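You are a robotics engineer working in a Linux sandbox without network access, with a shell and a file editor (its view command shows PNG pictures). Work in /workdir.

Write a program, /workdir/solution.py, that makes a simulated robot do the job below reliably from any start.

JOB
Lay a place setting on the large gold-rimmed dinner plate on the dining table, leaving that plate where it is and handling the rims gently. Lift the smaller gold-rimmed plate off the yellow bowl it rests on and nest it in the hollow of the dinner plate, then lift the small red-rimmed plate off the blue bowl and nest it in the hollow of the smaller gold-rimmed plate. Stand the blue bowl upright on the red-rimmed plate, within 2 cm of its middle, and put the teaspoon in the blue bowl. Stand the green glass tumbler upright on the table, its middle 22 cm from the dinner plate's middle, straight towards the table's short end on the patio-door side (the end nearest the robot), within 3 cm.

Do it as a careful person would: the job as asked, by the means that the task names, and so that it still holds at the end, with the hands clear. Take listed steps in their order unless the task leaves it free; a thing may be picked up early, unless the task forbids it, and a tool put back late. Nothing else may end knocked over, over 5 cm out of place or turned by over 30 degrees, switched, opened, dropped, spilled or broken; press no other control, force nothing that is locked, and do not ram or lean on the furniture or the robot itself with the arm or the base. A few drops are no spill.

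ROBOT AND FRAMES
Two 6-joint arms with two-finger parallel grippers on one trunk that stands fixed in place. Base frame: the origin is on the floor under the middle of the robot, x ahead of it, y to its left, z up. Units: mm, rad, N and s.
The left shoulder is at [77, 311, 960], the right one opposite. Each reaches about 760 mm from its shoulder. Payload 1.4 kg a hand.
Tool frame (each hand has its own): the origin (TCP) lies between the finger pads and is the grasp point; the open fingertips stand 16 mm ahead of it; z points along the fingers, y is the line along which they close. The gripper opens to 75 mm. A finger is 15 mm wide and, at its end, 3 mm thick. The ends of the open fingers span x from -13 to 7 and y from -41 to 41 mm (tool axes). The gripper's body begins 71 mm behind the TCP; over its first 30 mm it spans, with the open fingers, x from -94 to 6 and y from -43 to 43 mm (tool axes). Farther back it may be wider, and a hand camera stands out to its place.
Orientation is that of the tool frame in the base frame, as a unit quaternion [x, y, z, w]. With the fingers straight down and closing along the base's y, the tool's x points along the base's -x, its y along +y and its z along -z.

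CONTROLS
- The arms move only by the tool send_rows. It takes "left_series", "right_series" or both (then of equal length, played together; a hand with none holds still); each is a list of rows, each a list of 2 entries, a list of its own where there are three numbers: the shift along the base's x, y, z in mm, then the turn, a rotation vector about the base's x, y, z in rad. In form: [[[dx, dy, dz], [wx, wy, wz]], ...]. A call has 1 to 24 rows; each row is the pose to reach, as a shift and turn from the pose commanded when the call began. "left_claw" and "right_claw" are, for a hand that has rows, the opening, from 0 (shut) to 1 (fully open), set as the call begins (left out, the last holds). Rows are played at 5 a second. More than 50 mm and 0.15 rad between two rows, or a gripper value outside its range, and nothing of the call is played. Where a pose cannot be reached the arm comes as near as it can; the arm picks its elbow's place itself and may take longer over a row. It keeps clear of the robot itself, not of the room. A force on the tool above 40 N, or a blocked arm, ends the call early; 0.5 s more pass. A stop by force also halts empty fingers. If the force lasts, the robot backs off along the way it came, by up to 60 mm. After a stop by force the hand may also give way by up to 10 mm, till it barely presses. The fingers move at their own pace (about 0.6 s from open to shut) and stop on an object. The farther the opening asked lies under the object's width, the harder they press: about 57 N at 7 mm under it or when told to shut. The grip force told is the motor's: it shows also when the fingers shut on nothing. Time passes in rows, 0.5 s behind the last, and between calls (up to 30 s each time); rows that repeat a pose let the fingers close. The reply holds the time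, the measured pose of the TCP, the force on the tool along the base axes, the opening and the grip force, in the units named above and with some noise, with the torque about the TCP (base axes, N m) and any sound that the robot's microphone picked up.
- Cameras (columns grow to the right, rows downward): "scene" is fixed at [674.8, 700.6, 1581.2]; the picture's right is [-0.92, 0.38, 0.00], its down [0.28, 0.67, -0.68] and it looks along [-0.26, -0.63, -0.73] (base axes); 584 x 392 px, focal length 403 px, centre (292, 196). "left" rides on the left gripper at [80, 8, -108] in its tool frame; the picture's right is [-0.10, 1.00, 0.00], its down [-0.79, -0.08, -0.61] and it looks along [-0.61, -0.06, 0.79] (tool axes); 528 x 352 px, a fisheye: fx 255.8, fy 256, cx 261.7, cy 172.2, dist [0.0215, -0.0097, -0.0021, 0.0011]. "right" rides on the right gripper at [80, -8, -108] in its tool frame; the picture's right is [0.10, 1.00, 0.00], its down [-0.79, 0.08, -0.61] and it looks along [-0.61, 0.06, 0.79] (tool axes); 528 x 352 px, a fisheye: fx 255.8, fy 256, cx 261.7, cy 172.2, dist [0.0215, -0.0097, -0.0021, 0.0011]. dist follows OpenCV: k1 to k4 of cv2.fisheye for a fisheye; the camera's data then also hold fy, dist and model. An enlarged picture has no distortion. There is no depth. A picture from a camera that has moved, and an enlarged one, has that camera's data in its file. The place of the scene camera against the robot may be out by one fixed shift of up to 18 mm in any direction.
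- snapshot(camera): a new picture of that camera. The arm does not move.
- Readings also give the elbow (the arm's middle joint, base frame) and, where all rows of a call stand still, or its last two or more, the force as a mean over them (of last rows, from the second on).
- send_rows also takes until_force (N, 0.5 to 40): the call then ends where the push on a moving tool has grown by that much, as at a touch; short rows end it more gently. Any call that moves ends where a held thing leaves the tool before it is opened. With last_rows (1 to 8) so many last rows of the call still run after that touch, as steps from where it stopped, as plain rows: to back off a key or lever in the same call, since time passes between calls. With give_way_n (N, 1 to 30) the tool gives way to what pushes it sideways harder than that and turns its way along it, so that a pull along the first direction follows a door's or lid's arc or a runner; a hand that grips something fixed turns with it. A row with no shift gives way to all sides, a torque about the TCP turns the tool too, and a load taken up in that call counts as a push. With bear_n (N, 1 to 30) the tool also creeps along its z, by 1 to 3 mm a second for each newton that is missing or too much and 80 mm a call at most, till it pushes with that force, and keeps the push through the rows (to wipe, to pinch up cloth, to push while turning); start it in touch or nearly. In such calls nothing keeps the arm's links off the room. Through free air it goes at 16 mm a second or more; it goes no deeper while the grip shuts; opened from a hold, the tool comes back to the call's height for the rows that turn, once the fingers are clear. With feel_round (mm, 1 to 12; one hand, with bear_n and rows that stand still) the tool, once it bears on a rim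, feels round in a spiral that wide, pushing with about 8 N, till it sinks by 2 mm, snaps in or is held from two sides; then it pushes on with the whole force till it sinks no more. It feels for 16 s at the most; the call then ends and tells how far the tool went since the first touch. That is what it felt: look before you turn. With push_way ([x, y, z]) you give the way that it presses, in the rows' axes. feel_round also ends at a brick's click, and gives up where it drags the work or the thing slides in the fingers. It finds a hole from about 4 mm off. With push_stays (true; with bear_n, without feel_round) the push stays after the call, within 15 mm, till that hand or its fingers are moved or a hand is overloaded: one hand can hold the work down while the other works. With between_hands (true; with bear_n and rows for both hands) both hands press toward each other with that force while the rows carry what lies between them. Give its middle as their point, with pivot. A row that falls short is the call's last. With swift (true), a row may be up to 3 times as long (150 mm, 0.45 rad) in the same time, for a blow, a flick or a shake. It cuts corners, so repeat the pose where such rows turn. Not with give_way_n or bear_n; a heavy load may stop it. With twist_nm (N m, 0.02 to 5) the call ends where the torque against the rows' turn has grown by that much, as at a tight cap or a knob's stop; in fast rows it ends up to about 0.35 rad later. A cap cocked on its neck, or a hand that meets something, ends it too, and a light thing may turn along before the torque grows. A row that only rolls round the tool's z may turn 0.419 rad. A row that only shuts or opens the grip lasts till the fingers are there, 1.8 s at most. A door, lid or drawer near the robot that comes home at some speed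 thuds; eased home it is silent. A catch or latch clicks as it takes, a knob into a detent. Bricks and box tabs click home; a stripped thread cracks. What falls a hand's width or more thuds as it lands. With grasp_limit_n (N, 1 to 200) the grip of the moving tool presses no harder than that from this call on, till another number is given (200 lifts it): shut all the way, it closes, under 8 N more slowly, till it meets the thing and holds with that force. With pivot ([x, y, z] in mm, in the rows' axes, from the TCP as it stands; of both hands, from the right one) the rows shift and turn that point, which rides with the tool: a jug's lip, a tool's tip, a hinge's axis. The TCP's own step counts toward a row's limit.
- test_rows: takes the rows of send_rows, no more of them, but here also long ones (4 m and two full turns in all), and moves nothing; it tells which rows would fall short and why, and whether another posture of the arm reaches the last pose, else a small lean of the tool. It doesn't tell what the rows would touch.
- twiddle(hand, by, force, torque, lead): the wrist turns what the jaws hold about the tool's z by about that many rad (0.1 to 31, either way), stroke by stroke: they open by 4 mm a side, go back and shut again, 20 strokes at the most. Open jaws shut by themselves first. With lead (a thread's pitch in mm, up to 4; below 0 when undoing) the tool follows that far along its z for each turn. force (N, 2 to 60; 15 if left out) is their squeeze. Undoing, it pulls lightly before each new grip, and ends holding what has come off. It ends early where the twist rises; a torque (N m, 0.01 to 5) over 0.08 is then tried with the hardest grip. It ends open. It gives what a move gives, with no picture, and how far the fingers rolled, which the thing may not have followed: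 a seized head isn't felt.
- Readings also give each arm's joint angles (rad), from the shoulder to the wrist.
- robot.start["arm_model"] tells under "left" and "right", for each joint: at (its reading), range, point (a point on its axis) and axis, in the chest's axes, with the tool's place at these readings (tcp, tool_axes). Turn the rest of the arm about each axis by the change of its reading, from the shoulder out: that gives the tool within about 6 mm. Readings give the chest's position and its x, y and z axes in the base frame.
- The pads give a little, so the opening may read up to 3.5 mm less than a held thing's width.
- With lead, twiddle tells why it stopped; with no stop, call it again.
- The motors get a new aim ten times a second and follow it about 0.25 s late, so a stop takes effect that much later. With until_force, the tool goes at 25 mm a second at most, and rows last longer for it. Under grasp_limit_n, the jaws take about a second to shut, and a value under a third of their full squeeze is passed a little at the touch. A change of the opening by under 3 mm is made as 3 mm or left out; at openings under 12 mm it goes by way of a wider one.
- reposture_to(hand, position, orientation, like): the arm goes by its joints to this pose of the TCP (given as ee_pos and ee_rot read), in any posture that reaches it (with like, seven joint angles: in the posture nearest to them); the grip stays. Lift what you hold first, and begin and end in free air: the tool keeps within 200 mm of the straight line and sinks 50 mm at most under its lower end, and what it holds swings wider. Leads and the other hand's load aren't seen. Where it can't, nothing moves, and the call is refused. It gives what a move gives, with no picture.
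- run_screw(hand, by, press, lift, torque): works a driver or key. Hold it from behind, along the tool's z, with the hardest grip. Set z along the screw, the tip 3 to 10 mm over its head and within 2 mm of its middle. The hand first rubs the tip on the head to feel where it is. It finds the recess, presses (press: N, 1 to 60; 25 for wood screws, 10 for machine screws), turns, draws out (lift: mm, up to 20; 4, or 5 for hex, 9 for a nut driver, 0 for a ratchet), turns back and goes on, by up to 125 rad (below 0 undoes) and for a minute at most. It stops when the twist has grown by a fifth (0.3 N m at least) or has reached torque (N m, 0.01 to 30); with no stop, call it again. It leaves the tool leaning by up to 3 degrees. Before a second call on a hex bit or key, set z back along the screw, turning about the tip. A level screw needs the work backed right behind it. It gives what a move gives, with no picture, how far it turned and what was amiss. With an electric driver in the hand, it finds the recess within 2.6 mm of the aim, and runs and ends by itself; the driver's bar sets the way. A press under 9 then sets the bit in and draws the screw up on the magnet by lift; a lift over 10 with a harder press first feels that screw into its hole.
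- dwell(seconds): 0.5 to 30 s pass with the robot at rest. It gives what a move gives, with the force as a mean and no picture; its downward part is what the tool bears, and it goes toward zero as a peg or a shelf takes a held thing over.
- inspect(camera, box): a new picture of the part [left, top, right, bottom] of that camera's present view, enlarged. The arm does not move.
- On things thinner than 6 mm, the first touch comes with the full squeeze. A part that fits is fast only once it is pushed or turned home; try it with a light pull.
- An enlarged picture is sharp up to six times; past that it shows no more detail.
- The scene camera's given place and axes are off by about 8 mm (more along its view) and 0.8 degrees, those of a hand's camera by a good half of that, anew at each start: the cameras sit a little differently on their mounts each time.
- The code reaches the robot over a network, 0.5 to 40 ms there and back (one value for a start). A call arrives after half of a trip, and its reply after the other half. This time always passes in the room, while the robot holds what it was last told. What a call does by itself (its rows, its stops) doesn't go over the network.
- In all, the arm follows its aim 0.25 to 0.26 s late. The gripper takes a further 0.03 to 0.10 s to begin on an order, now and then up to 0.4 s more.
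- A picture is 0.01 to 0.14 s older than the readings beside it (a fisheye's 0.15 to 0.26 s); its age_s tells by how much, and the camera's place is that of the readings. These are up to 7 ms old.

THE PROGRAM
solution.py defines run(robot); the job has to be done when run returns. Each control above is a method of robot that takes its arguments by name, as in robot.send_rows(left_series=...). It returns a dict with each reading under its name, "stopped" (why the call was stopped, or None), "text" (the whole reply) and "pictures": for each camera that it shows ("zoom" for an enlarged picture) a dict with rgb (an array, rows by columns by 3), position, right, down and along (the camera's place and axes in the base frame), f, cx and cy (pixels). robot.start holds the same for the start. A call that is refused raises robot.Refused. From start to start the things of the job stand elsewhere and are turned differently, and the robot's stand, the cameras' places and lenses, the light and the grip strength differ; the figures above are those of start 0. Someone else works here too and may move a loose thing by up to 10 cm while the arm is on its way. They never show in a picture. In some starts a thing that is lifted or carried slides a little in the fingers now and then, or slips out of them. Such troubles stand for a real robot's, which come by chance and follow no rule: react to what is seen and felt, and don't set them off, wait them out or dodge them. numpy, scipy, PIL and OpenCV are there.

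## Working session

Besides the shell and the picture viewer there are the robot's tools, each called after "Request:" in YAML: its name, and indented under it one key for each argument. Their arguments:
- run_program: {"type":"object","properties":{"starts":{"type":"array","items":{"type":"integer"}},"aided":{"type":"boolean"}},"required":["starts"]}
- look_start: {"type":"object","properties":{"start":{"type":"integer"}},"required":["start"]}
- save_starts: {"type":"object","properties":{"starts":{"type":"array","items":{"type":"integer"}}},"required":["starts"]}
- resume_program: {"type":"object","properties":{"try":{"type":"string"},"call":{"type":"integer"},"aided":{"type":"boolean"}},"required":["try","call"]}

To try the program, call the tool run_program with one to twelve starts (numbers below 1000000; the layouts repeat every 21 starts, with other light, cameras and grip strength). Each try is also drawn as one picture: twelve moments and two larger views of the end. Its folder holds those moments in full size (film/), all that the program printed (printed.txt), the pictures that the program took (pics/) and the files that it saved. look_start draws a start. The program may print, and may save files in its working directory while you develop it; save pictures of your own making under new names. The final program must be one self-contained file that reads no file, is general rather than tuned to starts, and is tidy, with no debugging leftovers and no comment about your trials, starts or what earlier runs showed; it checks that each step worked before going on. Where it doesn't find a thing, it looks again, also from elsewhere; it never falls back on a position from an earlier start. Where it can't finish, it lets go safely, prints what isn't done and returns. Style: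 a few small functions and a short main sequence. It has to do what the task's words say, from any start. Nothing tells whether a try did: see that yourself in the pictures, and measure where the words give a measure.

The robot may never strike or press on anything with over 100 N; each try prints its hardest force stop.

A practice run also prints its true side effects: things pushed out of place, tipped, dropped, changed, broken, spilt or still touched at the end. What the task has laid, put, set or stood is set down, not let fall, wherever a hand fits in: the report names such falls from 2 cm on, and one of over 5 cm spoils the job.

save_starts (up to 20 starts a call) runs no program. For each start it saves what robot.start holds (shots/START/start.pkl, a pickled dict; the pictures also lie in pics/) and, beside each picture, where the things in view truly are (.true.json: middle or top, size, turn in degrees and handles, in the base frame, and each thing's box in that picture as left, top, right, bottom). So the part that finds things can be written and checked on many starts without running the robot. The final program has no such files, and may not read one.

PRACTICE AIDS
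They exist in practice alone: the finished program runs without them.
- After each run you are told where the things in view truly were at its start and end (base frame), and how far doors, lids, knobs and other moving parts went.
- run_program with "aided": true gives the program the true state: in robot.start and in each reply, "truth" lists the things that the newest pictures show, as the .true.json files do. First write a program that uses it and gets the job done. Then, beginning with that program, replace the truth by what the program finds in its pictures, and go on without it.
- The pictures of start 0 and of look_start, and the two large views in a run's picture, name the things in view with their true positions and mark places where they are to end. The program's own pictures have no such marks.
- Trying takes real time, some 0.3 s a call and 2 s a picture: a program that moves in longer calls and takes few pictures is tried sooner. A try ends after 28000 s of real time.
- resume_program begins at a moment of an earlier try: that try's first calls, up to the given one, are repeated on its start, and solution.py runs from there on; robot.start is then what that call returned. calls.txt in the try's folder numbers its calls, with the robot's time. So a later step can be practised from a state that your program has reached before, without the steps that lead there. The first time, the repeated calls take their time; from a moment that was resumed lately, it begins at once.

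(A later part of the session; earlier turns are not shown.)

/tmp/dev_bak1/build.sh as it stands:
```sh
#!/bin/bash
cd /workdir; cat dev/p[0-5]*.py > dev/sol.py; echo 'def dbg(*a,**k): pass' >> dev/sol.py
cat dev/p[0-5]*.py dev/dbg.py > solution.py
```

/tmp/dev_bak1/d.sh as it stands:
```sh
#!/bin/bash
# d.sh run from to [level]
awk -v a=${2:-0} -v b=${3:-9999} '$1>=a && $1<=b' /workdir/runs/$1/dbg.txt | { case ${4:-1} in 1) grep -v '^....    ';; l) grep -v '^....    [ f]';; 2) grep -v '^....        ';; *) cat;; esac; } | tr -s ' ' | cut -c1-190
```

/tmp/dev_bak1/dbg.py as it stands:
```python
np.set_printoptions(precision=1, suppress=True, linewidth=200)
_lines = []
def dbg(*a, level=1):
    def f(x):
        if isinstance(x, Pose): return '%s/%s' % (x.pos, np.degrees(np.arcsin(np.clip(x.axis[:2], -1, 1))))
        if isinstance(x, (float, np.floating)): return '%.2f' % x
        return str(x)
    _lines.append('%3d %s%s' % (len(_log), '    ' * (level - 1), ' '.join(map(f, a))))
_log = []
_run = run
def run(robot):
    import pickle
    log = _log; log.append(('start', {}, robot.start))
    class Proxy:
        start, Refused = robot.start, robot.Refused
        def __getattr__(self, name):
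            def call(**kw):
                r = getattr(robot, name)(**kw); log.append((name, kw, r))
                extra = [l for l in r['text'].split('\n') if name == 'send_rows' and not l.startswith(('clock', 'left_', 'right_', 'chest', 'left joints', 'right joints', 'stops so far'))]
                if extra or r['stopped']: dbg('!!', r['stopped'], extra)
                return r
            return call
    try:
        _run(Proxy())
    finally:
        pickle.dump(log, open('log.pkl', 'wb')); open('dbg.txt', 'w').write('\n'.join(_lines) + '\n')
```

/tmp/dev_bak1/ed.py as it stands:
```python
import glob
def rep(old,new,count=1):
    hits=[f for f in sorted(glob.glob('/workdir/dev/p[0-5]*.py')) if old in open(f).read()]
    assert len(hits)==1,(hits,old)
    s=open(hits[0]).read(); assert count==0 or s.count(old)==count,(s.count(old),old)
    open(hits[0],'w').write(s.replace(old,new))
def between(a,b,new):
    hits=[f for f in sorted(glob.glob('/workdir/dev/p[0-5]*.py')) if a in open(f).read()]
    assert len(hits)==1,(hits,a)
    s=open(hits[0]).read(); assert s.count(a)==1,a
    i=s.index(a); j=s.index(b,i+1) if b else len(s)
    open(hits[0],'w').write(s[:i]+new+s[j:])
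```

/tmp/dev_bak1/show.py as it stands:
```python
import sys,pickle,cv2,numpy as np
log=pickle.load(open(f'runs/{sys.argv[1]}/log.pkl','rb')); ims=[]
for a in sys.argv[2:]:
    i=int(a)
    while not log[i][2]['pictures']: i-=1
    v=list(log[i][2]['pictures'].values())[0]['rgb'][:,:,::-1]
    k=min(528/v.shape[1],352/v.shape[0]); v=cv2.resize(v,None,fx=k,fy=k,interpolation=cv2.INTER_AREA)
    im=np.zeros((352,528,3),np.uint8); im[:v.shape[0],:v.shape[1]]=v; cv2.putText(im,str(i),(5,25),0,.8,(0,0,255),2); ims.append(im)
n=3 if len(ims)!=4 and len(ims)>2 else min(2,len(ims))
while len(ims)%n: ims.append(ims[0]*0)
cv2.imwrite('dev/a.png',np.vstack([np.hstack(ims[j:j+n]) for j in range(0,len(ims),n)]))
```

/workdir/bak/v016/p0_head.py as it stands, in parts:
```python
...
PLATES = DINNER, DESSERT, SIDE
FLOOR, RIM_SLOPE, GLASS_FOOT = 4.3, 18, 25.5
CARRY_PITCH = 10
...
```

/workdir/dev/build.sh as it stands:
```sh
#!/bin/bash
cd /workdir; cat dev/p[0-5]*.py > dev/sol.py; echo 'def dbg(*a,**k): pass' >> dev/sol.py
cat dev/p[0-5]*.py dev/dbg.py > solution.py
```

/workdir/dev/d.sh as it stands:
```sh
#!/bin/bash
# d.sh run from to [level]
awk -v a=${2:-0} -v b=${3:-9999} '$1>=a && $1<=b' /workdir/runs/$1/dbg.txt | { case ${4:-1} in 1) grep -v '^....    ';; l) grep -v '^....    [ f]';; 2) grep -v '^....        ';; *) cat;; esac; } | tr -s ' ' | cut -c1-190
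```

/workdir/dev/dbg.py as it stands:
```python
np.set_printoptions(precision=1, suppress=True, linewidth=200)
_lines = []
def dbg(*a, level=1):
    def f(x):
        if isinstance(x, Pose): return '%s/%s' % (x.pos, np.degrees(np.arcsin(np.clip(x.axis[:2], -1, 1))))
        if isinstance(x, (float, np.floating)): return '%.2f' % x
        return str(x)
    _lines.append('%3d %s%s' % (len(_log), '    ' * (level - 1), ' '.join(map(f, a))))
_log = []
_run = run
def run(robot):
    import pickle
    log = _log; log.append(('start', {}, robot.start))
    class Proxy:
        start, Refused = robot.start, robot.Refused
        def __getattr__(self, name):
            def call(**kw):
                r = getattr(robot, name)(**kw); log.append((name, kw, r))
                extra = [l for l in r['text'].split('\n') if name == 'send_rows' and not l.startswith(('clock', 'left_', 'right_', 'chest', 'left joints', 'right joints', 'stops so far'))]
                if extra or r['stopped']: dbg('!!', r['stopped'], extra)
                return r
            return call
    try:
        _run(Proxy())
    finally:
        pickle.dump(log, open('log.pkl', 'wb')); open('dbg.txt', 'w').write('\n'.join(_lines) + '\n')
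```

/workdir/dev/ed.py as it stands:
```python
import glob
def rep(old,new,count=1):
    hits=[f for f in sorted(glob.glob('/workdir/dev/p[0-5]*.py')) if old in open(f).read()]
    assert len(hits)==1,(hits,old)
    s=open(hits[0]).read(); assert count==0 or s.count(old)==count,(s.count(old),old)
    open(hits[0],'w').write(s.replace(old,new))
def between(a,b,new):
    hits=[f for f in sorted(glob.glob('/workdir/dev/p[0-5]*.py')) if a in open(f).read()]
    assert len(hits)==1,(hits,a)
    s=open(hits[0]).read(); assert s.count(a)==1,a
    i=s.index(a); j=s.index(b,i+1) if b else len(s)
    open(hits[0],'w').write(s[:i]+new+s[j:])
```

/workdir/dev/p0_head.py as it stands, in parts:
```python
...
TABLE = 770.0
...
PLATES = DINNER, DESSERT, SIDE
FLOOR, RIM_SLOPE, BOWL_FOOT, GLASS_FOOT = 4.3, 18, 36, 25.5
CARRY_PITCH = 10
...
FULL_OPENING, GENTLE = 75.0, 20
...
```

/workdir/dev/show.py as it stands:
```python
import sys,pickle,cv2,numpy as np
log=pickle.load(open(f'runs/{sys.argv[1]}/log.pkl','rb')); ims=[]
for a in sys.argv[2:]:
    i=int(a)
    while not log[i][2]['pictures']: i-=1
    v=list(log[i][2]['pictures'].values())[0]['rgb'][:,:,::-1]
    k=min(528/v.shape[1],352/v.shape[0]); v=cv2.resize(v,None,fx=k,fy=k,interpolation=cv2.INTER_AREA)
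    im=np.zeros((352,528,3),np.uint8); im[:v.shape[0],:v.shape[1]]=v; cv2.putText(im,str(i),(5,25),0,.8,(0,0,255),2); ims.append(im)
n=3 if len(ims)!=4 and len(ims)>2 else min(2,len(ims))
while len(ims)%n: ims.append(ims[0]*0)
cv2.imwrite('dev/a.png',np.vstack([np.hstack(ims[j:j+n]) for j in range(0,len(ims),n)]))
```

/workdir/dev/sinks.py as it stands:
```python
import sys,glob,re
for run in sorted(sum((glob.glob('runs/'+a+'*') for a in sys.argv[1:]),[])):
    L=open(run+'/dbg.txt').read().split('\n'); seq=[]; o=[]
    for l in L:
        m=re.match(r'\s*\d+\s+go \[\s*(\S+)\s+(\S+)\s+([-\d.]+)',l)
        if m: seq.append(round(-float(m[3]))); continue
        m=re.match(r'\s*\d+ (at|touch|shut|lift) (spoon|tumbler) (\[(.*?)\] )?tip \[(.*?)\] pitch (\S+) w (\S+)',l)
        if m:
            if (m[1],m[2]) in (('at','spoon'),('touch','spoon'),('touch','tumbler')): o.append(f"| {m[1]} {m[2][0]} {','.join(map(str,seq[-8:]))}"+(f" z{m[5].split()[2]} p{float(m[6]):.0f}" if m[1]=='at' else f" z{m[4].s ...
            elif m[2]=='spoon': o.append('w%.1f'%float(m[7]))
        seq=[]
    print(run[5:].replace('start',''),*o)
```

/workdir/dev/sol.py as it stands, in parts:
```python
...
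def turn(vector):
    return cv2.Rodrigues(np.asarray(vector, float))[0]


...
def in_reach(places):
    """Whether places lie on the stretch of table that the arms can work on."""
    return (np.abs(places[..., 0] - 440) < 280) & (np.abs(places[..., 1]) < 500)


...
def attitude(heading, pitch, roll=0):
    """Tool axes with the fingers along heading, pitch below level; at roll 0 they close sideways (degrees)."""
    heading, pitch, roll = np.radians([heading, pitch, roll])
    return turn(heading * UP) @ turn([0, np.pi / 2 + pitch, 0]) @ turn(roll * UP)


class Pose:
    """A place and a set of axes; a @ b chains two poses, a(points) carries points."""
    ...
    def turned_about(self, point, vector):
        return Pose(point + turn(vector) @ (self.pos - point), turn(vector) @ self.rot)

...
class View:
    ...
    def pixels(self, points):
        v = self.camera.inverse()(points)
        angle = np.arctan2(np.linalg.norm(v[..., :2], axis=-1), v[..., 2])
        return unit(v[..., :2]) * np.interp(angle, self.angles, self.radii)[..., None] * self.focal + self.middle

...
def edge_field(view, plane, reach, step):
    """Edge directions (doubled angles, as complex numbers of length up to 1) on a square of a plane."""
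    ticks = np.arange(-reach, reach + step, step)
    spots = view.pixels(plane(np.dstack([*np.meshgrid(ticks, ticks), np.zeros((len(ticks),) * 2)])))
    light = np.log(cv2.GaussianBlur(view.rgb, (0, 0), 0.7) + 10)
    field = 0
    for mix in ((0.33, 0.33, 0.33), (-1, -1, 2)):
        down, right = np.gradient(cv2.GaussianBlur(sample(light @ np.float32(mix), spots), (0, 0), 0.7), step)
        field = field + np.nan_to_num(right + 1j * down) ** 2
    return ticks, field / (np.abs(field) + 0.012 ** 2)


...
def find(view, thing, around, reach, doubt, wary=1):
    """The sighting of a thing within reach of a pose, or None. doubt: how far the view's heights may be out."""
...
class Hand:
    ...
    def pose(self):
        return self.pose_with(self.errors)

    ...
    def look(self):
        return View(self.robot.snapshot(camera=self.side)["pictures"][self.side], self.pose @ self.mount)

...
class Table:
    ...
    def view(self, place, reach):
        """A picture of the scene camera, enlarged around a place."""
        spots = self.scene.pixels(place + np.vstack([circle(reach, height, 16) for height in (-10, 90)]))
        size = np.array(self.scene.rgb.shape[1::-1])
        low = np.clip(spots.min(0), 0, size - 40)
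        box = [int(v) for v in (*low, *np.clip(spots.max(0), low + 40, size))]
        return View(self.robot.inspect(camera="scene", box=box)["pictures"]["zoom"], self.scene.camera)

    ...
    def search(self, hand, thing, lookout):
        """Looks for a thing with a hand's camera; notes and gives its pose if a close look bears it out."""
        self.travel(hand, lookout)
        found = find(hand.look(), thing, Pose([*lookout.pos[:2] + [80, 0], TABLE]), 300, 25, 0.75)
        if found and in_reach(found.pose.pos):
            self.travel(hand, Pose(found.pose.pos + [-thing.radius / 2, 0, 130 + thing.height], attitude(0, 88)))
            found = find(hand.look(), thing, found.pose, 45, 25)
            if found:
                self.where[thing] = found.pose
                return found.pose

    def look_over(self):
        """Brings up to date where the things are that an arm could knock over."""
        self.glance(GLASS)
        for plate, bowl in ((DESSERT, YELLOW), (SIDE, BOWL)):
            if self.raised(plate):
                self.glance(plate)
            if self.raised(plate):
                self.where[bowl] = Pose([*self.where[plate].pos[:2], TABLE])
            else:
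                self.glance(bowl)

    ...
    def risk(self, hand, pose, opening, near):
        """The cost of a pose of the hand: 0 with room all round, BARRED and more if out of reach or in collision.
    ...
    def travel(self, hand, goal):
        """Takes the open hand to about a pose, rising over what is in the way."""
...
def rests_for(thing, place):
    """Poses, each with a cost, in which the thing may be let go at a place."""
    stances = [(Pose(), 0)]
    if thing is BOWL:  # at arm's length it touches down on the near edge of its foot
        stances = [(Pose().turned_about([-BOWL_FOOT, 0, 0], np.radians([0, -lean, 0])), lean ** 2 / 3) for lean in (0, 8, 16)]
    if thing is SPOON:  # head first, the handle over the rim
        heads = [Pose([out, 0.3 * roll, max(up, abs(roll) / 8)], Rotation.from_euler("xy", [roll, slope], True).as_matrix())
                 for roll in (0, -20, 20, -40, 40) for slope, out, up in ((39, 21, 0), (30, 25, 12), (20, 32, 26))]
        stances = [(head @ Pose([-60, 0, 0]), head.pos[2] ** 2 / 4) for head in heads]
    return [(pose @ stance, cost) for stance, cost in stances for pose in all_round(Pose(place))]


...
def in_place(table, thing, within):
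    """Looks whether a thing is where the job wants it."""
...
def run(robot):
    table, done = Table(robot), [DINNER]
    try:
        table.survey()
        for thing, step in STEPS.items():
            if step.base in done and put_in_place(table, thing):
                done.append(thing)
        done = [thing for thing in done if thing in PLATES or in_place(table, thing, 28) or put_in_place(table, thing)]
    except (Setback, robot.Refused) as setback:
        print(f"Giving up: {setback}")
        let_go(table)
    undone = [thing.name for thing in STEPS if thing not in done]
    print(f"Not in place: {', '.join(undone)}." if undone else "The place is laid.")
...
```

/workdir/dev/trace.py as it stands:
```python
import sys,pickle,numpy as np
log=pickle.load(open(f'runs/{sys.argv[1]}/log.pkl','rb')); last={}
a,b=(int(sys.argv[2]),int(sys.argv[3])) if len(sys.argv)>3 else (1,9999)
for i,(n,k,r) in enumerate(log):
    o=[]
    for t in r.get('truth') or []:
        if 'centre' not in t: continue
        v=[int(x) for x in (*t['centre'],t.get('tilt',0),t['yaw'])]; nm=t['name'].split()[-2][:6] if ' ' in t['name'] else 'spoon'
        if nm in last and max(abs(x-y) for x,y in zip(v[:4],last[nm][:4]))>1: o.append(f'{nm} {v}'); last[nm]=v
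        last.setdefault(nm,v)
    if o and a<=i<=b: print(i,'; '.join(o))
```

```bash
cd /workdir && bash dev/build.sh; for s in 84 88 90 92 93 104; do echo -n "$s: "; grep -h "touch blue\|out blue" runs/019_start$s/dbg.txt | sed 's/ tip.*//' | tr -s ' \n' ' '; grep -h "RESULT blue" runs/019_start$s/dbg.txt | cut -c22- | tr -s ' \n' ' '; echo; done; python3 dev/sinks.py 019; python3 dev/trace.py 019_start92 140 300 | grep "cereal"; bash dev/d.sh 019_start92 0 400 3 | grep -A22 "over spoon" | cut -c1-130; bash dev/d.sh 019_start93 0 400 1 | grep -B5 -A6 "SETBACK" | cut -c1-130
```

```text
84: 177 touch blue [ 600 21 822 16 -158] 180 out blue [ 601 19 813 0 -156] [-10.4 -5.4 -2.4] 0.10 [-10.5 -4.6 -1.7] 0.03 
88: 156 touch blue [512 -70 822 16 180] 159 out blue [519 -71 813 0 178] [-5.9 2.3 -1.2] 0.09 [-6.6 2.3 -1.7] 0.18 
90: 151 touch blue [ 441 -77 818 7 -177] 154 out blue [ 444 -75 813 0 -176] [-3.9 -2.9 -0.8] 0.12 [-4.1 -3.1 -1. ] 0.12 
92: 149 touch blue [ 539 -12 818 8 -166] 152 out blue [ 543 -12 813 0 -166] [ 0.4 -2.4 1.4] 0.21 [-20.7 -1.2 1.2] 0.15 
93: 153 touch blue [ 590 62 822 15 -177] 156 out blue [ 593 63 813 0 -174] [-10.7 -0.6 -1.7] 0.06 [-10.6 -0.7 -1.6] 0.04 
104: 157 touch blue [ 594 -78 822 16 -177] 160 out blue [ 599 -79 813 0 -177] [-4.9 2.2 1.4] 0.30 [-4.6 2.8 1.8] 0.32 
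019_104 | at s 3,2,2,3,4,9,14,5 z785.1 p49 w8.4 w8.4 | touch s 0,3 z830 | touch t -2,-3,-1,4,8,13 z813
019_84 | at s -1,-2,1,5,10,14,6 z771.7 p60 w7.5 w7.5 | touch s -1,3 z836 | touch t 0,1,6,5,3,4,9,13 z813
019_88 | at s 2,0,0,5,9,14,5 z774.5 p80 w7.7 w7.7 | touch s 1,0 z833 | touch t -1,0,0,-2,0,3,8,12 z813
019_90 | at s -1,-1,1,6,11,5 z768.7 p90 w7.5 w7.5 | touch s -2,-2 z827 | touch t 0,-1,0,-1,1,6,10 z813
019_92 | at s 0,1,0,5,10,15,5 z769.9 p80 w7.0 w7.0 | touch s 3,0,1 z834 | touch t 3,6,5,5,4,4,8,13 z813
019_93 | at s -2,1,0,0,5,10,5 z771.3 p80 w7.3 | at s 0,1,0,-1,4,9,13,6 z770.4 p80 w6.9 w6.9 | touch s 0,5 z839 | touch t -3,2,0,2,6,2,7,11 z813
143 cereal [537, -9, 840, 7, -166]
146 cereal [539, -10, 822, 8, -166]
147 cereal [539, -12, 818, 8, -166]
149 cereal [543, -12, 813, 0, -166]
185 cereal [538, -13, 813, 0, -162]
187 side [540, -11, 785, 0, -145]; cereal [522, -11, 813, 0, -176]
220 over spoon [ 557 -10 901 31 -170] tip [528.2 6.4 890.2] pitch 50.20 w 7.00 F [ 6.1 -6.1 1.2]
221 find blue bowl [512.1 1.7 783.7]/[-0.3 -0. ] 0.92
222 find blue bowl [508.6 9.6 781.9]/[ 0.9 -0.7] 0.59
222 learn left miss [ 3.5 -7.9 1.8] [-0.7 -1.2] seen 0.59 sd [1.4 0.8 1. ] chi 3.66
222 errors [-22.8 21. 3. ] [-0.7 0. 0. -3.4 -1.3 -1.3]
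223 go [ 0.4 -1.5 3.8] [ 0.1 0.3 -0. ] [ 5.9 -4.5 1.1] 7.00
224 go [ 0.3 1. -1.7] [0.2 0. 0.2] [-4.1 4.4 0.1] 7.00
225 low spoon [ 553 -8 860 30 -170] tip [526.1 3. 850.1] pitch 50.01 w 7.00 F [-4.1 4.4 0.1]
226 go [-0. 0.6 -3. ] [ 0.1 -0.1 -0.2] [-0.1 0.5 1.6] 7.00
227 go [ 0.3 -0.5 -0.3] [-0.1 -0.2 -0.1] [ 0.8 -1. 1.2] 7.00
228 go [-0.1 -0.4 -0.6] [-0.4 0.2 0. ] [ 0. -0.8 1.4] 7.00
229 touch spoon [ 554 -7 834 31 -170] tip [526.5 4.6 824. ] pitch 49.71 w 7.00 F [ 0. -0.8 1.4]
231 go [-2.7 -0.1 1.6] [-0.6 0.3 -0. ] [ 0.4 0.8 -1.8] 28.10
232 out spoon [ 547 -9 821 34 -171] tip [530. 4.1 897.3] pitch 48.91 w 28.10 F [ 0.4 0.8 -1.8]
236 find blue bowl [511.8 1.7 783.6]/[-0.1 0. ] 0.91
238 find green tumbler [ 334.2 -153. 770.2]/[-0. 0.] 0.97
239 find yellow bowl [518.2 285.2 768.1]/[ 0.4 -0.3] 0.62
240 find blue bowl [511.8 1.7 783.6]/[-0.1 -0. ] 0.91
241 find dinner plate [532.2 -1. 769.9]/[0. 0.] 0.76
242 find green tumbler [ 333.9 -153. 770. ]/[-0. 0.] 0.99
242 PLAN green tumbler right 3.00 [(10, 70), (10, 70)] 800.12
244 find green tumbler [ 340.6 -152.5 767.2]/[-0. -0.] 0.91
244 learn right miss [-6.7 -0.5 2.7] [-0. 0.] seen 0.91 sd [39.5 9.3 47.5] chi 0.53
161 RESULT blue bowl [-10.7 -0.6 -1.7] 0.06
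169 PLAN teaspoon left 179.67 [(-59, 80), (-25, 54)] 902.07
184 at spoon [300 319 773 0 120] tip [278.6 343.7 771.3] pitch 79.84 w 13.20 F [-1. -1.9 9.6]
187 shut spoon [299 318 773 0 121] tip [278.9 342. 771.3] pitch 79.93 w 7.30 F [-0.3 1.8 2.5]
188 !! stopped in row 8 (left hand): the held thing left the tool; the commanded pose is now the measured one ['stopped in row 8 (
188 SETBACK stopped in row 8 (left hand): the held thing left the tool; the commanded pose is now the measured one
201 PLAN teaspoon left 179.68 [(-59, 80), (-25, 54)] 901.98
216 at spoon [302 313 773 0 130] tip [278.5 342.7 770.4] pitch 80.03 w 12.20 F [-1.9 -0.2 9.6]
219 shut spoon [301 311 773 0 121] tip [278.5 342.8 770.6] pitch 79.83 w 6.90 F [ 1.2 -1.3 3.4]
221 lift spoon [302 312 905 0 120] tip [279.9 343.6 902.8] pitch 80.21 w 6.90 F [-1.1 -0.1 -2.6]
223 over spoon [610 40 905 27 119] tip [593.1 72.4 897.9] pitch 54.59 w 6.90 F [-10.1 5.9 -2.4]
227 low spoon [612 38 859 27 119] tip [596.5 69.8 852.5] pitch 54.24 w 6.90 F [-1.4 2. 1.9]
```

```bash
cd /workdir && bash dev/d.sh 019_start92 160 200 2 | cut -c1-120; python3 - <<'E'
import pickle
log=pickle.load(open('runs/019_start92/log.pkl','rb'))
for i in range(180,190):
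    n,k,r=log[i]; print(i,n,k.get('camera'),r.get('left_ee_pos') if 'left_series' in k else r.get('right_ee_pos'))
E
python3 dev/show.py 019_start92 162 182 185
```

```text
160 find blue bowl [532.9 0.3 783.8]/[-0.2 0. ] 0.96
161 find teaspoon [ 233.3 -383.6 770. ]/[0. 0.] 0.52
162 find teaspoon [ 238.4 -386.5 770. ]/[0. 0.] 0.43
163 find teaspoon [ 621.8 -300.3 770. ]/[0. 0.] 0.43
164 find teaspoon [ 608.7 -300.2 770. ]/[0. 0.] 0.41
165 find teaspoon [ 111. -130.3 770. ]/[0. 0.] 0.47
166 find teaspoon [ 50.6 -205.3 770. ]/[0. 0.] 0.40
167 find teaspoon [394.3 -65.9 770. ]/[0. 0.] 0.49
168 find teaspoon [394. -66.2 770. ]/[0. 0.] 0.47
169 find teaspoon [366.1 242.6 770. ]/[0. 0.] 0.52
170 find teaspoon [366.1 242.6 770. ]/[0. 0.] 0.55
171 find teaspoon [ 620.4 -299.1 770. ]/[0. 0.] 0.42
172 find teaspoon [ 608.8 -300.3 770. ]/[0. 0.] 0.38
173 find teaspoon [ 239.1 -383.9 770. ]/[0. 0.] 0.45
174 find teaspoon [ 239.9 -385. 770. ]/[0. 0.] 0.44
175 find teaspoon [715.2 377.8 770. ]/[0. 0.] 0.47
176 find teaspoon [727.1 372.7 770. ]/[0. 0.] 0.50
177 find teaspoon [155.4 567.8 770. ]/[0. 0.] 0.63
178 find teaspoon [157.3 566.3 770. ]/[0. 0.] 0.56
180 find teaspoon [364.4 244.7 770. ]/[0. 0.] 0.76
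182 find teaspoon [359.3 249.1 770. ]/[0. 0.] 0.60
184 find teaspoon [ 669.3 -188.1 770. ]/[0. 0.] 0.48
186 ANCHOR (array([10. , -3. , 14.9]), array([-0., -0., 0.]))
187 find teaspoon [ 724.9 -132.7 770. ]/[0. 0.] 0.53
189 ANCHOR (array([-10.8, 5.3, -15.1]), array([0., 0., 0.]))
190 find teaspoon [366.6 243.2 770. ]/[0. 0.] 0.76
192 find teaspoon [365.2 247. 770. ]/[0. 0.] 0.66
194 find blue bowl [512.4 1.6 784. ]/[-0.2 -0. ] 0.98
195 PLAN teaspoon left 65.53 [(56, 80), (10, 50)] 900.32
198 find teaspoon [365.9 243.3 770. ]/[0. 0.] 0.71
198 learn left miss [-0.7 3.7 0. ] [-0. -0.] seen 0.71 sd [40.7 50.6 80. ] chi 0.84
180 send_rows None [342.2, 226.6, 905.0]
181 snapshot left None
182 send_rows None [393.9, 115.3, 976.3]
183 snapshot left None
184 send_rows None [464.6, 13.1, 926.2]
185 send_rows None [493.2, -69.3, 853.8]
186 snapshot left None
187 send_rows None [417.3, -2.6, 917.4]
188 send_rows None [310.8, 86.7, 965.8]
189 snapshot left None
```

View /workdir/dev/a.png

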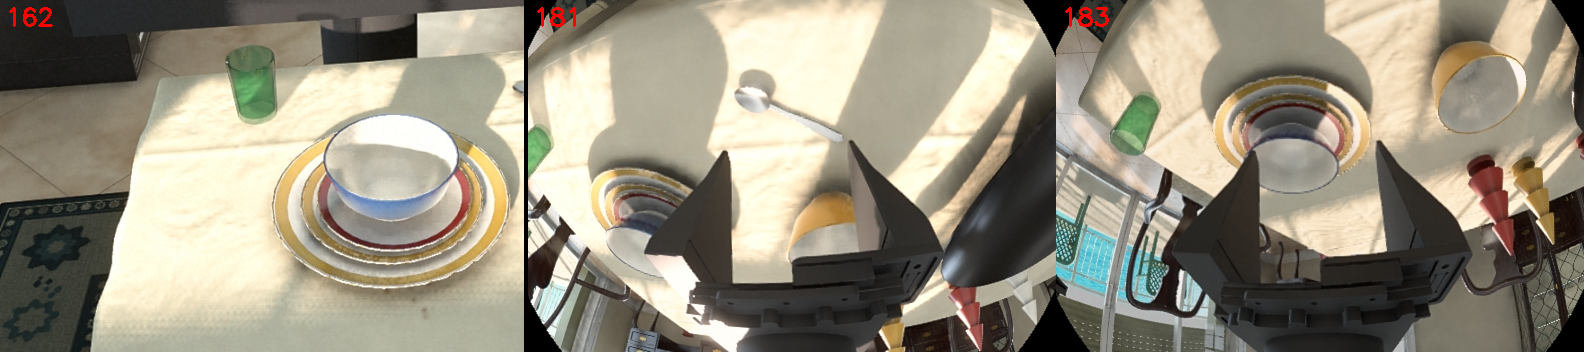

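```bash
cd /workdir && (OMP_NUM_THREADS=1 nohup python3 dev/replay.py 018 019 > /tmp/replay.txt 2>&1 &); python3 dev/show.py 019_start92 169 177; for r in runs/01[89]_*; do grep -B99 -m1 "PLAN teas" $r/dbg.txt | grep "find teasp" | awk -v r=${r:5:3}${r:14} 'BEGIN{printf "%s: ",r} NR<5{printf "%s ",$NF} END{printf "(%d); ",NR}'; done
```

```text
01880: 0.61 0.57 0.49 0.47 (24); 01884: 0.60 0.75 (2); 01885: 0.73 0.72 (2); 01886: 0.57 0.77 (2); 01887: 0.59 0.81 (2); 01888: 0.69 0.84 (2); 01889: 0.64 0.71 (2); 01890: (0); 01891: 0.70 0.83 (2); 01892: (0); 01893: 0.62 0.75 (2); 01894: 0.67 0.72 (2); 019104: 0.71 0.80 (2); 01984: 0.59 0.74 (2); 01988: 0.70 0.85 (2); 01990: 0.75 0.74 (2); 01992: 0.52 0.43 0.43 0.41 (24); 01993: 0.62 0.75 (2); 
```

View /workdir/dev/a.png

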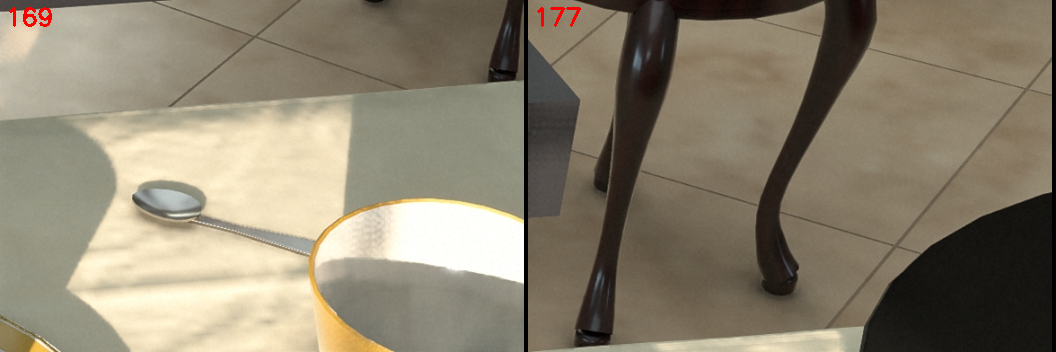

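```bash
cd /workdir/dev && python3 - <<'E'
from ed import *
between('''        found = find(hand.look(), thing, Pose([*lookout''','\n    def look_over','''        far = find(hand.look(), thing, Pose([*lookout.pos[:2] + [80, 0], TABLE]), 300, 25, 0.75)
        closer = far and Pose(far.pose.pos + [-thing.radius / 2, 0, 140 + thing.height], attitude(0, 88))
        if far and self.risk(hand, closer, FULL_OPENING, []) < 30:
            self.travel(hand, closer)
            close = find(hand.look(), thing, far.pose, 30, 25, 0.75)
            if close and far.seen + close.seen > 1.14:
                self.where[thing] = close.pose
                return close.pose
''')
between('''    spots = view.pixels(plane(np.dstack''','    light = np.log(cv2.GaussianBlur(view.rgb, ','''    places = plane(np.dstack([*np.meshgrid(ticks, ticks), np.zeros((len(ticks),) * 2)]))
    spots = view.pixels(places)
''')
rep('return ticks, field / (np.abs','return ticks, in_reach(places) * field / (np.abs')
rep('[(Pose().turned_about([-BOWL_FOOT, 0, 0], np.radians([0, -lean, 0])), lean ** 2 / 3) for lean in (0, 8, 16)]','[(Pose([lean / 2, 0, 0.6 * lean], turn(np.radians([0, -lean, 0]))), lean ** 2 / 3) for lean in (0, 8, 16)]')
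rep('FLOOR, RIM_SLOPE, BOWL_FOOT, GLASS_FOOT = 4.3, 18, 36, 25.5','FLOOR, RIM_SLOPE, GLASS_FOOT = 4.3, 18, 25.5')
rep('in_place(table, thing, 28) or','in_place(table, thing, 18) or')
E
bash build.sh; cd ..; python3 -c "import solution"; mkdir -p bak/v020; cp dev/p*.py bak/v020
```

```text
(no output)
```

Request:
run_program:
  starts: [95,96,97,98,99,100,101,102,103,105,106,107]

```text
start 95: the program ran to its end; ended at 301 s after 210 calls; force stops 0; side effects: none; picture: runs/020_start95/film.png
truly, at the start (base frame, mm): gold rimmed dessert plate middle [480.0, 270.0, 859.0], turned -180.0 degrees; gold rimmed dinner plate middle [465.0, -24.0, 781.0], turned 180.0 degrees; holiday side plate middle [480.0, -259.0, 834.0], turned -180.0 degrees; blue cereal bowl middle [480.0, -260.0, 802.0], turned -180.0 degrees; green juice tumbler middle [273.0, -225.0, 813.0], turned -106.0 degrees; dining table top [740.0, 775.0, 770.0], turned -180.0 degrees; teaspoon middle [285.0, 280.0, 773.0], turned -97.0 degrees; yellow latte bowl middle [480.0, 270.0, 810.0], turned -180.0 degrees; red ceramic tree middle [780.0, 300.0, 880.0], turned -180.0 degrees; pewter centerpiece dish middle [470.0, 700.0, 810.0], turned -180.0 degrees
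truly, at the end (base frame, mm): gold rimmed dessert plate middle [464.0, -25.0, 782.0], turned 157.0 degrees; gold rimmed dinner plate middle [465.0, -24.0, 781.0], turned -180.0 degrees; holiday side plate middle [466.0, -26.0, 785.0], turned -168.0 degrees; blue cereal bowl middle [464.0, -28.0, 813.0], turned -169.0 degrees; green juice tumbler middle [466.0, -238.0, 813.0], turned -105.0 degrees; teaspoon middle [485.0, -22.0, 820.0], turned -170.0 degrees; yellow latte bowl middle [480.0, 270.0, 810.0], turned -180.0 degrees
The place is laid.

start 96: the program ran to its end; ended at 291 s after 209 calls; force stops 0; side effects: none; picture: runs/020_start96/film.png
truly, at the start (base frame, mm): gold rimmed dessert plate middle [530.0, 220.0, 859.0], turned -180.0 degrees; gold rimmed dinner plate middle [457.0, -8.0, 781.0], turned 180.0 degrees; holiday side plate middle [530.0, -309.0, 834.0], turned -180.0 degrees; blue cereal bowl middle [530.0, -310.0, 802.0], turned -180.0 degrees; green juice tumbler middle [391.0, -269.0, 813.0], turned -59.0 degrees; teaspoon middle [335.0, 237.0, 773.0], turned 174.0 degrees; yellow latte bowl middle [530.0, 220.0, 810.0], turned -180.0 degrees; pewter centerpiece dish middle [520.0, 650.0, 810.0], turned -180.0 degrees; red ceramic tree middle [830.0, 250.0, 880.0], turned -180.0 degrees
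truly, at the end (base frame, mm): gold rimmed dessert plate middle [458.0, -8.0, 782.0], turned 158.0 degrees; gold rimmed dinner plate middle [457.0, -8.0, 781.0], turned -180.0 degrees; holiday side plate middle [458.0, -10.0, 785.0], turned -177.0 degrees; blue cereal bowl middle [456.0, -11.0, 813.0], turned -179.0 degrees; green juice tumbler middle [457.0, -230.0, 813.0], turned -59.0 degrees; teaspoon middle [477.0, -14.0, 820.0], turned 177.0 degrees; yellow latte bowl middle [530.0, 220.0, 810.0], turned 180.0 degrees; pewter centerpiece dish middle [520.0, 650.0, 810.0], turned -180.0 degrees
The place is laid.

start 97: the program ran to its end; ended at 402 s after 326 calls; force stops 0; side effects: latte bowl tipped; latte bowl was pushed out of place; picture: runs/020_start97/film.png
truly, at the start (base frame, mm): gold rimmed dessert plate middle [530.0, 320.0, 859.0], turned -180.0 degrees; gold rimmed dinner plate middle [525.0, 56.0, 781.0], turned 180.0 degrees; holiday side plate middle [530.0, -209.0, 834.0], turned -180.0 degrees; blue cereal bowl middle [530.0, -210.0, 802.0], turned -180.0 degrees; green juice tumbler middle [312.0, -79.0, 813.0], turned -96.0 degrees; teaspoon middle [316.0, 204.0, 773.0], turned -72.0 degrees; pewter centerpiece dish middle [520.0, 750.0, 810.0], turned -180.0 degrees; yellow latte bowl middle [530.0, 320.0, 810.0], turned -180.0 degrees
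truly, at the end (base frame, mm): gold rimmed dessert plate middle [526.0, 58.0, 782.0], turned 149.0 degrees; gold rimmed dinner plate middle [524.0, 57.0, 781.0], turned 179.0 degrees; holiday side plate middle [525.0, 54.0, 785.0], turned -151.0 degrees; blue cereal bowl middle [522.0, 55.0, 813.0], turned -172.0 degrees; green juice tumbler middle [525.0, -159.0, 813.0], turned -96.0 degrees; teaspoon middle [537.0, 72.0, 821.0], turned -112.0 degrees; yellow latte bowl middle [506.0, 280.0, 818.0], turned -131.0 degrees
Setback with the smaller gold-rimmed plate: stopped in row 7 (left hand): the held thing left the tool; the commanded pose is now the measured one
Setback with the smaller gold-rimmed plate: stopped in row 2 (left hand): the held thing left the tool; the commanded pose is now the measured one
The place is laid.

start 98: the program ran to its end; ended at 383 s after 231 calls; force stops 0; side effects: none; picture: runs/020_start98/film.png
truly, at the start (base frame, mm): gold rimmed dessert plate middle [480.0, 270.0, 859.0], turned 180.0 degrees; gold rimmed dinner plate middle [551.0, 23.0, 781.0], turned 180.0 degrees; holiday side plate middle [480.0, -259.0, 834.0], turned -180.0 degrees; blue cereal bowl middle [480.0, -260.0, 802.0], turned -180.0 degrees; green juice tumbler middle [233.0, -41.0, 813.0], turned -136.0 degrees; teaspoon middle [288.0, 180.0, 773.0], turned -177.0 degrees; pewter centerpiece dish middle [470.0, 700.0, 810.0], turned -180.0 degrees; yellow latte bowl middle [480.0, 270.0, 810.0], turned 180.0 degrees
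truly, at the end (base frame, mm): gold rimmed dessert plate middle [550.0, 24.0, 782.0], turned 169.0 degrees; gold rimmed dinner plate middle [551.0, 23.0, 781.0], turned -180.0 degrees; holiday side plate middle [550.0, 24.0, 785.0], turned -178.0 degrees; blue cereal bowl middle [548.0, 23.0, 813.0], turned 179.0 degrees; green juice tumbler middle [554.0, -191.0, 813.0], turned -145.0 degrees; dining table top [740.0, 775.0, 770.0], turned -180.0 degrees; teaspoon middle [570.0, 21.0, 820.0], turned -172.0 degrees
The place is laid.

start 99: the program ran to its end; ended at 286 s after 206 calls; force stops 0; side effects: none; picture: runs/020_start99/film.png
truly, at the start (base frame, mm): gold rimmed dessert plate middle [480.0, 320.0, 859.0], turned -180.0 degrees; gold rimmed dinner plate middle [444.0, 98.0, 781.0], turned 180.0 degrees; holiday side plate middle [480.0, -209.0, 834.0], turned -180.0 degrees; blue cereal bowl middle [480.0, -210.0, 802.0], turned -180.0 degrees; green juice tumbler middle [311.0, -164.0, 813.0], turned 99.0 degrees; teaspoon middle [314.0, 296.0, 773.0], turned 34.0 degrees; yellow latte bowl middle [480.0, 320.0, 810.0], turned -180.0 degrees
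truly, at the end (base frame, mm): gold rimmed dessert plate middle [442.0, 94.0, 782.0], turned 150.0 degrees; gold rimmed dinner plate middle [444.0, 98.0, 781.0], turned -180.0 degrees; holiday side plate middle [444.0, 94.0, 785.0], turned -177.0 degrees; blue cereal bowl middle [444.0, 95.0, 813.0], turned -177.0 degrees; green juice tumbler middle [446.0, -116.0, 813.0], turned 99.0 degrees; teaspoon middle [440.0, 74.0, 821.0], turned 81.0 degrees; yellow latte bowl middle [480.0, 320.0, 810.0], turned 180.0 degrees
The place is laid.

start 100: the program ran to its end; ended at 288 s after 210 calls; force stops 0; side effects: none; picture: runs/020_start100/film.png
truly, at the start (base frame, mm): gold rimmed dessert plate middle [480.0, 270.0, 859.0], turned -180.0 degrees; gold rimmed dinner plate middle [520.0, 19.0, 781.0], turned 180.0 degrees; holiday side plate middle [480.0, -259.0, 834.0], turned -180.0 degrees; blue cereal bowl middle [480.0, -260.0, 802.0], turned -180.0 degrees; green juice tumbler middle [251.0, -88.0, 813.0], turned 100.0 degrees; teaspoon middle [313.0, 228.0, 773.0], turned -85.0 degrees; pewter centerpiece dish middle [470.0, 700.0, 810.0], turned -180.0 degrees; yellow latte bowl middle [480.0, 270.0, 810.0], turned -180.0 degrees
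truly, at the end (base frame, mm): gold rimmed dessert plate middle [519.0, 20.0, 782.0], turned 148.0 degrees; gold rimmed dinner plate middle [520.0, 19.0, 781.0], turned -180.0 degrees; holiday side plate middle [519.0, 21.0, 785.0], turned -179.0 degrees; blue cereal bowl middle [520.0, 20.0, 813.0], turned -174.0 degrees; green juice tumbler middle [522.0, -198.0, 813.0], turned 100.0 degrees; teaspoon middle [541.0, 22.0, 820.0], turned -170.0 degrees; yellow latte bowl middle [480.0, 270.0, 810.0], turned -180.0 degrees
The place is laid.

start 101: the program ran to its end; ended at 290 s after 214 calls; force stops 0; side effects: none; picture: runs/020_start101/film.png
truly, at the start (base frame, mm): gold rimmed dessert plate middle [530.0, 270.0, 859.0], turned -180.0 degrees; gold rimmed dinner plate middle [528.0, 20.0, 781.0], turned 180.0 degrees; holiday side plate middle [530.0, -259.0, 834.0], turned -180.0 degrees; blue cereal bowl middle [530.0, -260.0, 802.0], turned -180.0 degrees; green juice tumbler middle [334.0, -201.0, 813.0], turned -100.0 degrees; teaspoon middle [333.0, 272.0, 773.0], turned -1.0 degrees; yellow latte bowl middle [530.0, 270.0, 810.0], turned -180.0 degrees; pewter centerpiece dish middle [520.0, 700.0, 810.0], turned -180.0 degrees; red ceramic tree middle [830.0, 300.0, 880.0], turned -180.0 degrees
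truly, at the end (base frame, mm): gold rimmed dessert plate middle [527.0, 21.0, 782.0], turned 159.0 degrees; gold rimmed dinner plate middle [528.0, 20.0, 781.0], turned 180.0 degrees; holiday side plate middle [527.0, 21.0, 785.0], turned 171.0 degrees; blue cereal bowl middle [527.0, 22.0, 813.0], turned -179.0 degrees; green juice tumbler middle [526.0, -197.0, 813.0], turned -103.0 degrees; teaspoon middle [514.0, 4.0, 820.0], turned 49.0 degrees; yellow latte bowl middle [530.0, 270.0, 810.0], turned 180.0 degrees
The place is laid.

start 102: the program ran to its end; ended at 427 s after 261 calls; force stops 0; side effects: none; picture: runs/020_start102/film.png
truly, at the start (base frame, mm): gold rimmed dessert plate middle [530.0, 270.0, 859.0], turned -180.0 degrees; gold rimmed dinner plate middle [522.0, 11.0, 781.0], turned 180.0 degrees; holiday side plate middle [530.0, -259.0, 834.0], turned -180.0 degrees; blue cereal bowl middle [530.0, -260.0, 802.0], turned -180.0 degrees; green juice tumbler middle [273.0, -254.0, 813.0], turned -97.0 degrees; teaspoon middle [301.0, 287.0, 773.0], turned -78.0 degrees; yellow latte bowl middle [530.0, 270.0, 810.0], turned -180.0 degrees; pewter centerpiece dish middle [520.0, 700.0, 810.0], turned -180.0 degrees; red ceramic tree middle [830.0, 300.0, 880.0], turned -180.0 degrees
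truly, at the end (base frame, mm): gold rimmed dessert plate middle [520.0, 11.0, 782.0], turned 159.0 degrees; gold rimmed dinner plate middle [522.0, 11.0, 781.0], turned 180.0 degrees; holiday side plate middle [522.0, 10.0, 785.0], turned 171.0 degrees; blue cereal bowl middle [523.0, 5.0, 813.0], turned 175.0 degrees; green juice tumbler middle [520.0, -209.0, 813.0], turned -96.0 degrees; teaspoon middle [540.0, -7.0, 821.0], turned 149.0 degrees
The place is laid.

start 103: the program ran to its end; ended at 281 s after 203 calls; force stops 0; side effects: none; picture: runs/020_start103/film.png
truly, at the start (base frame, mm): gold rimmed dessert plate middle [530.0, 320.0, 859.0], turned -180.0 degrees; gold rimmed dinner plate middle [534.0, 56.0, 781.0], turned 180.0 degrees; holiday side plate middle [530.0, -209.0, 834.0], turned -180.0 degrees; blue cereal bowl middle [530.0, -210.0, 802.0], turned -180.0 degrees; green juice tumbler middle [361.0, -172.0, 813.0], turned 174.0 degrees; teaspoon middle [329.0, 273.0, 773.0], turned -151.0 degrees; pewter centerpiece dish middle [520.0, 750.0, 810.0], turned -180.0 degrees; yellow latte bowl middle [530.0, 320.0, 810.0], turned -180.0 degrees
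truly, at the end (base frame, mm): gold rimmed dessert plate middle [534.0, 55.0, 782.0], turned 148.0 degrees; gold rimmed dinner plate middle [534.0, 56.0, 781.0], turned 180.0 degrees; holiday side plate middle [534.0, 53.0, 785.0], turned 173.0 degrees; blue cereal bowl middle [534.0, 51.0, 813.0], turned 179.0 degrees; green juice tumbler middle [538.0, -163.0, 813.0], turned 174.0 degrees; teaspoon middle [554.0, 58.0, 821.0], turned -159.0 degrees; yellow latte bowl middle [530.0, 320.0, 810.0], turned -180.0 degrees
The place is laid.

start 105: the program ran to its end; ended at 426 s after 299 calls; force stops 2, the hardest at 40 N; side effects: none; picture: runs/020_start105/film.png
truly, at the start (base frame, mm): gold rimmed dessert plate middle [530.0, 320.0, 859.0], turned -180.0 degrees; gold rimmed dinner plate middle [614.0, 19.0, 781.0], turned 180.0 degrees; holiday side plate middle [530.0, -209.0, 834.0], turned -180.0 degrees; blue cereal bowl middle [530.0, -210.0, 802.0], turned -180.0 degrees; green juice tumbler middle [311.0, -146.0, 813.0], turned 94.0 degrees; teaspoon middle [357.0, 115.0, 773.0], turned -21.0 degrees; yellow latte bowl middle [530.0, 320.0, 810.0], turned -180.0 degrees; pewter centerpiece dish middle [520.0, 750.0, 810.0], turned -180.0 degrees
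truly, at the end (base frame, mm): gold rimmed dessert plate middle [612.0, 19.0, 782.0], turned 149.0 degrees; gold rimmed dinner plate middle [614.0, 19.0, 781.0], turned 180.0 degrees; holiday side plate middle [613.0, 20.0, 785.0], turned -159.0 degrees; blue cereal bowl middle [613.0, 20.0, 813.0], turned 177.0 degrees; green juice tumbler middle [621.0, -196.0, 813.0], turned 96.0 degrees; teaspoon middle [598.0, 1.0, 821.0], turned 30.0 degrees; yellow latte bowl middle [530.0, 320.0, 810.0], turned -180.0 degrees
Setback with the teaspoon: stopped in row 2 (left hand): the force on the tool passed its limit at 40 N (the readings are from after the stop); the commanded pose is now the measured one
Setback with the teaspoon: stopped in row 4 (left hand): the force on the tool passed its limit at 40 N (the readings are from after the stop); the commanded pose is now the measured one
Giving up: the green tumbler is nowhere to be seen
Not in place: green tumbler.

start 106: the program ran to its end; ended at 299 s after 213 calls; force stops 0; side effects: none; picture: runs/020_start106/film.png
truly, at the start (base frame, mm): gold rimmed dessert plate middle [530.0, 320.0, 859.0], turned -180.0 degrees; gold rimmed dinner plate middle [562.0, 48.0, 781.0], turned 180.0 degrees; holiday side plate middle [530.0, -209.0, 834.0], turned -180.0 degrees; blue cereal bowl middle [530.0, -210.0, 802.0], turned -180.0 degrees; green juice tumbler middle [285.0, -74.0, 813.0], turned 137.0 degrees; teaspoon middle [372.0, 268.0, 773.0], turned 51.0 degrees; pewter centerpiece dish middle [520.0, 750.0, 810.0], turned -180.0 degrees; yellow latte bowl middle [530.0, 320.0, 810.0], turned -180.0 degrees
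truly, at the end (base frame, mm): gold rimmed dessert plate middle [561.0, 50.0, 782.0], turned 169.0 degrees; gold rimmed dinner plate middle [562.0, 48.0, 781.0], turned -180.0 degrees; holiday side plate middle [563.0, 48.0, 785.0], turned -179.0 degrees; blue cereal bowl middle [563.0, 46.0, 813.0], turned -177.0 degrees; green juice tumbler middle [560.0, -170.0, 813.0], turned 137.0 degrees; teaspoon middle [561.0, 25.0, 821.0], turned 73.0 degrees; yellow latte bowl middle [530.0, 320.0, 810.0], turned -180.0 degrees
The place is laid.

start 107: the program ran to its end; ended at 296 s after 205 calls; force stops 0; side effects: none; picture: runs/020_start107/film.png
truly, at the start (base frame, mm): gold rimmed dessert plate middle [530.0, 220.0, 859.0], turned -180.0 degrees; gold rimmed dinner plate middle [582.0, -58.0, 781.0], turned 180.0 degrees; holiday side plate middle [530.0, -309.0, 834.0], turned -180.0 degrees; blue cereal bowl middle [530.0, -310.0, 802.0], turned -180.0 degrees; green juice tumbler middle [286.0, -63.0, 813.0], turned 25.0 degrees; dining table top [790.0, 725.0, 770.0], turned -180.0 degrees; teaspoon middle [345.0, 115.0, 773.0], turned 100.0 degrees; yellow latte bowl middle [530.0, 220.0, 810.0], turned -180.0 degrees; pewter centerpiece dish middle [520.0, 650.0, 810.0], turned -180.0 degrees; red ceramic tree middle [830.0, 250.0, 880.0], turned -180.0 degrees
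truly, at the end (base frame, mm): gold rimmed dessert plate middle [581.0, -57.0, 782.0], turned 159.0 degrees; gold rimmed dinner plate middle [582.0, -58.0, 781.0], turned 180.0 degrees; holiday side plate middle [581.0, -56.0, 785.0], turned -180.0 degrees; blue cereal bowl middle [583.0, -56.0, 813.0], turned -178.0 degrees; green juice tumbler middle [586.0, -276.0, 813.0], turned 24.0 degrees; dining table top [790.0, 725.0, 770.0], turned -180.0 degrees; teaspoon middle [603.0, -77.0, 823.0], turned 133.0 degrees; yellow latte bowl middle [530.0, 220.0, 810.0], turned 180.0 degrees; pewter centerpiece dish middle [520.0, 650.0, 810.0], turned -180.0 degrees
The place is laid.
```

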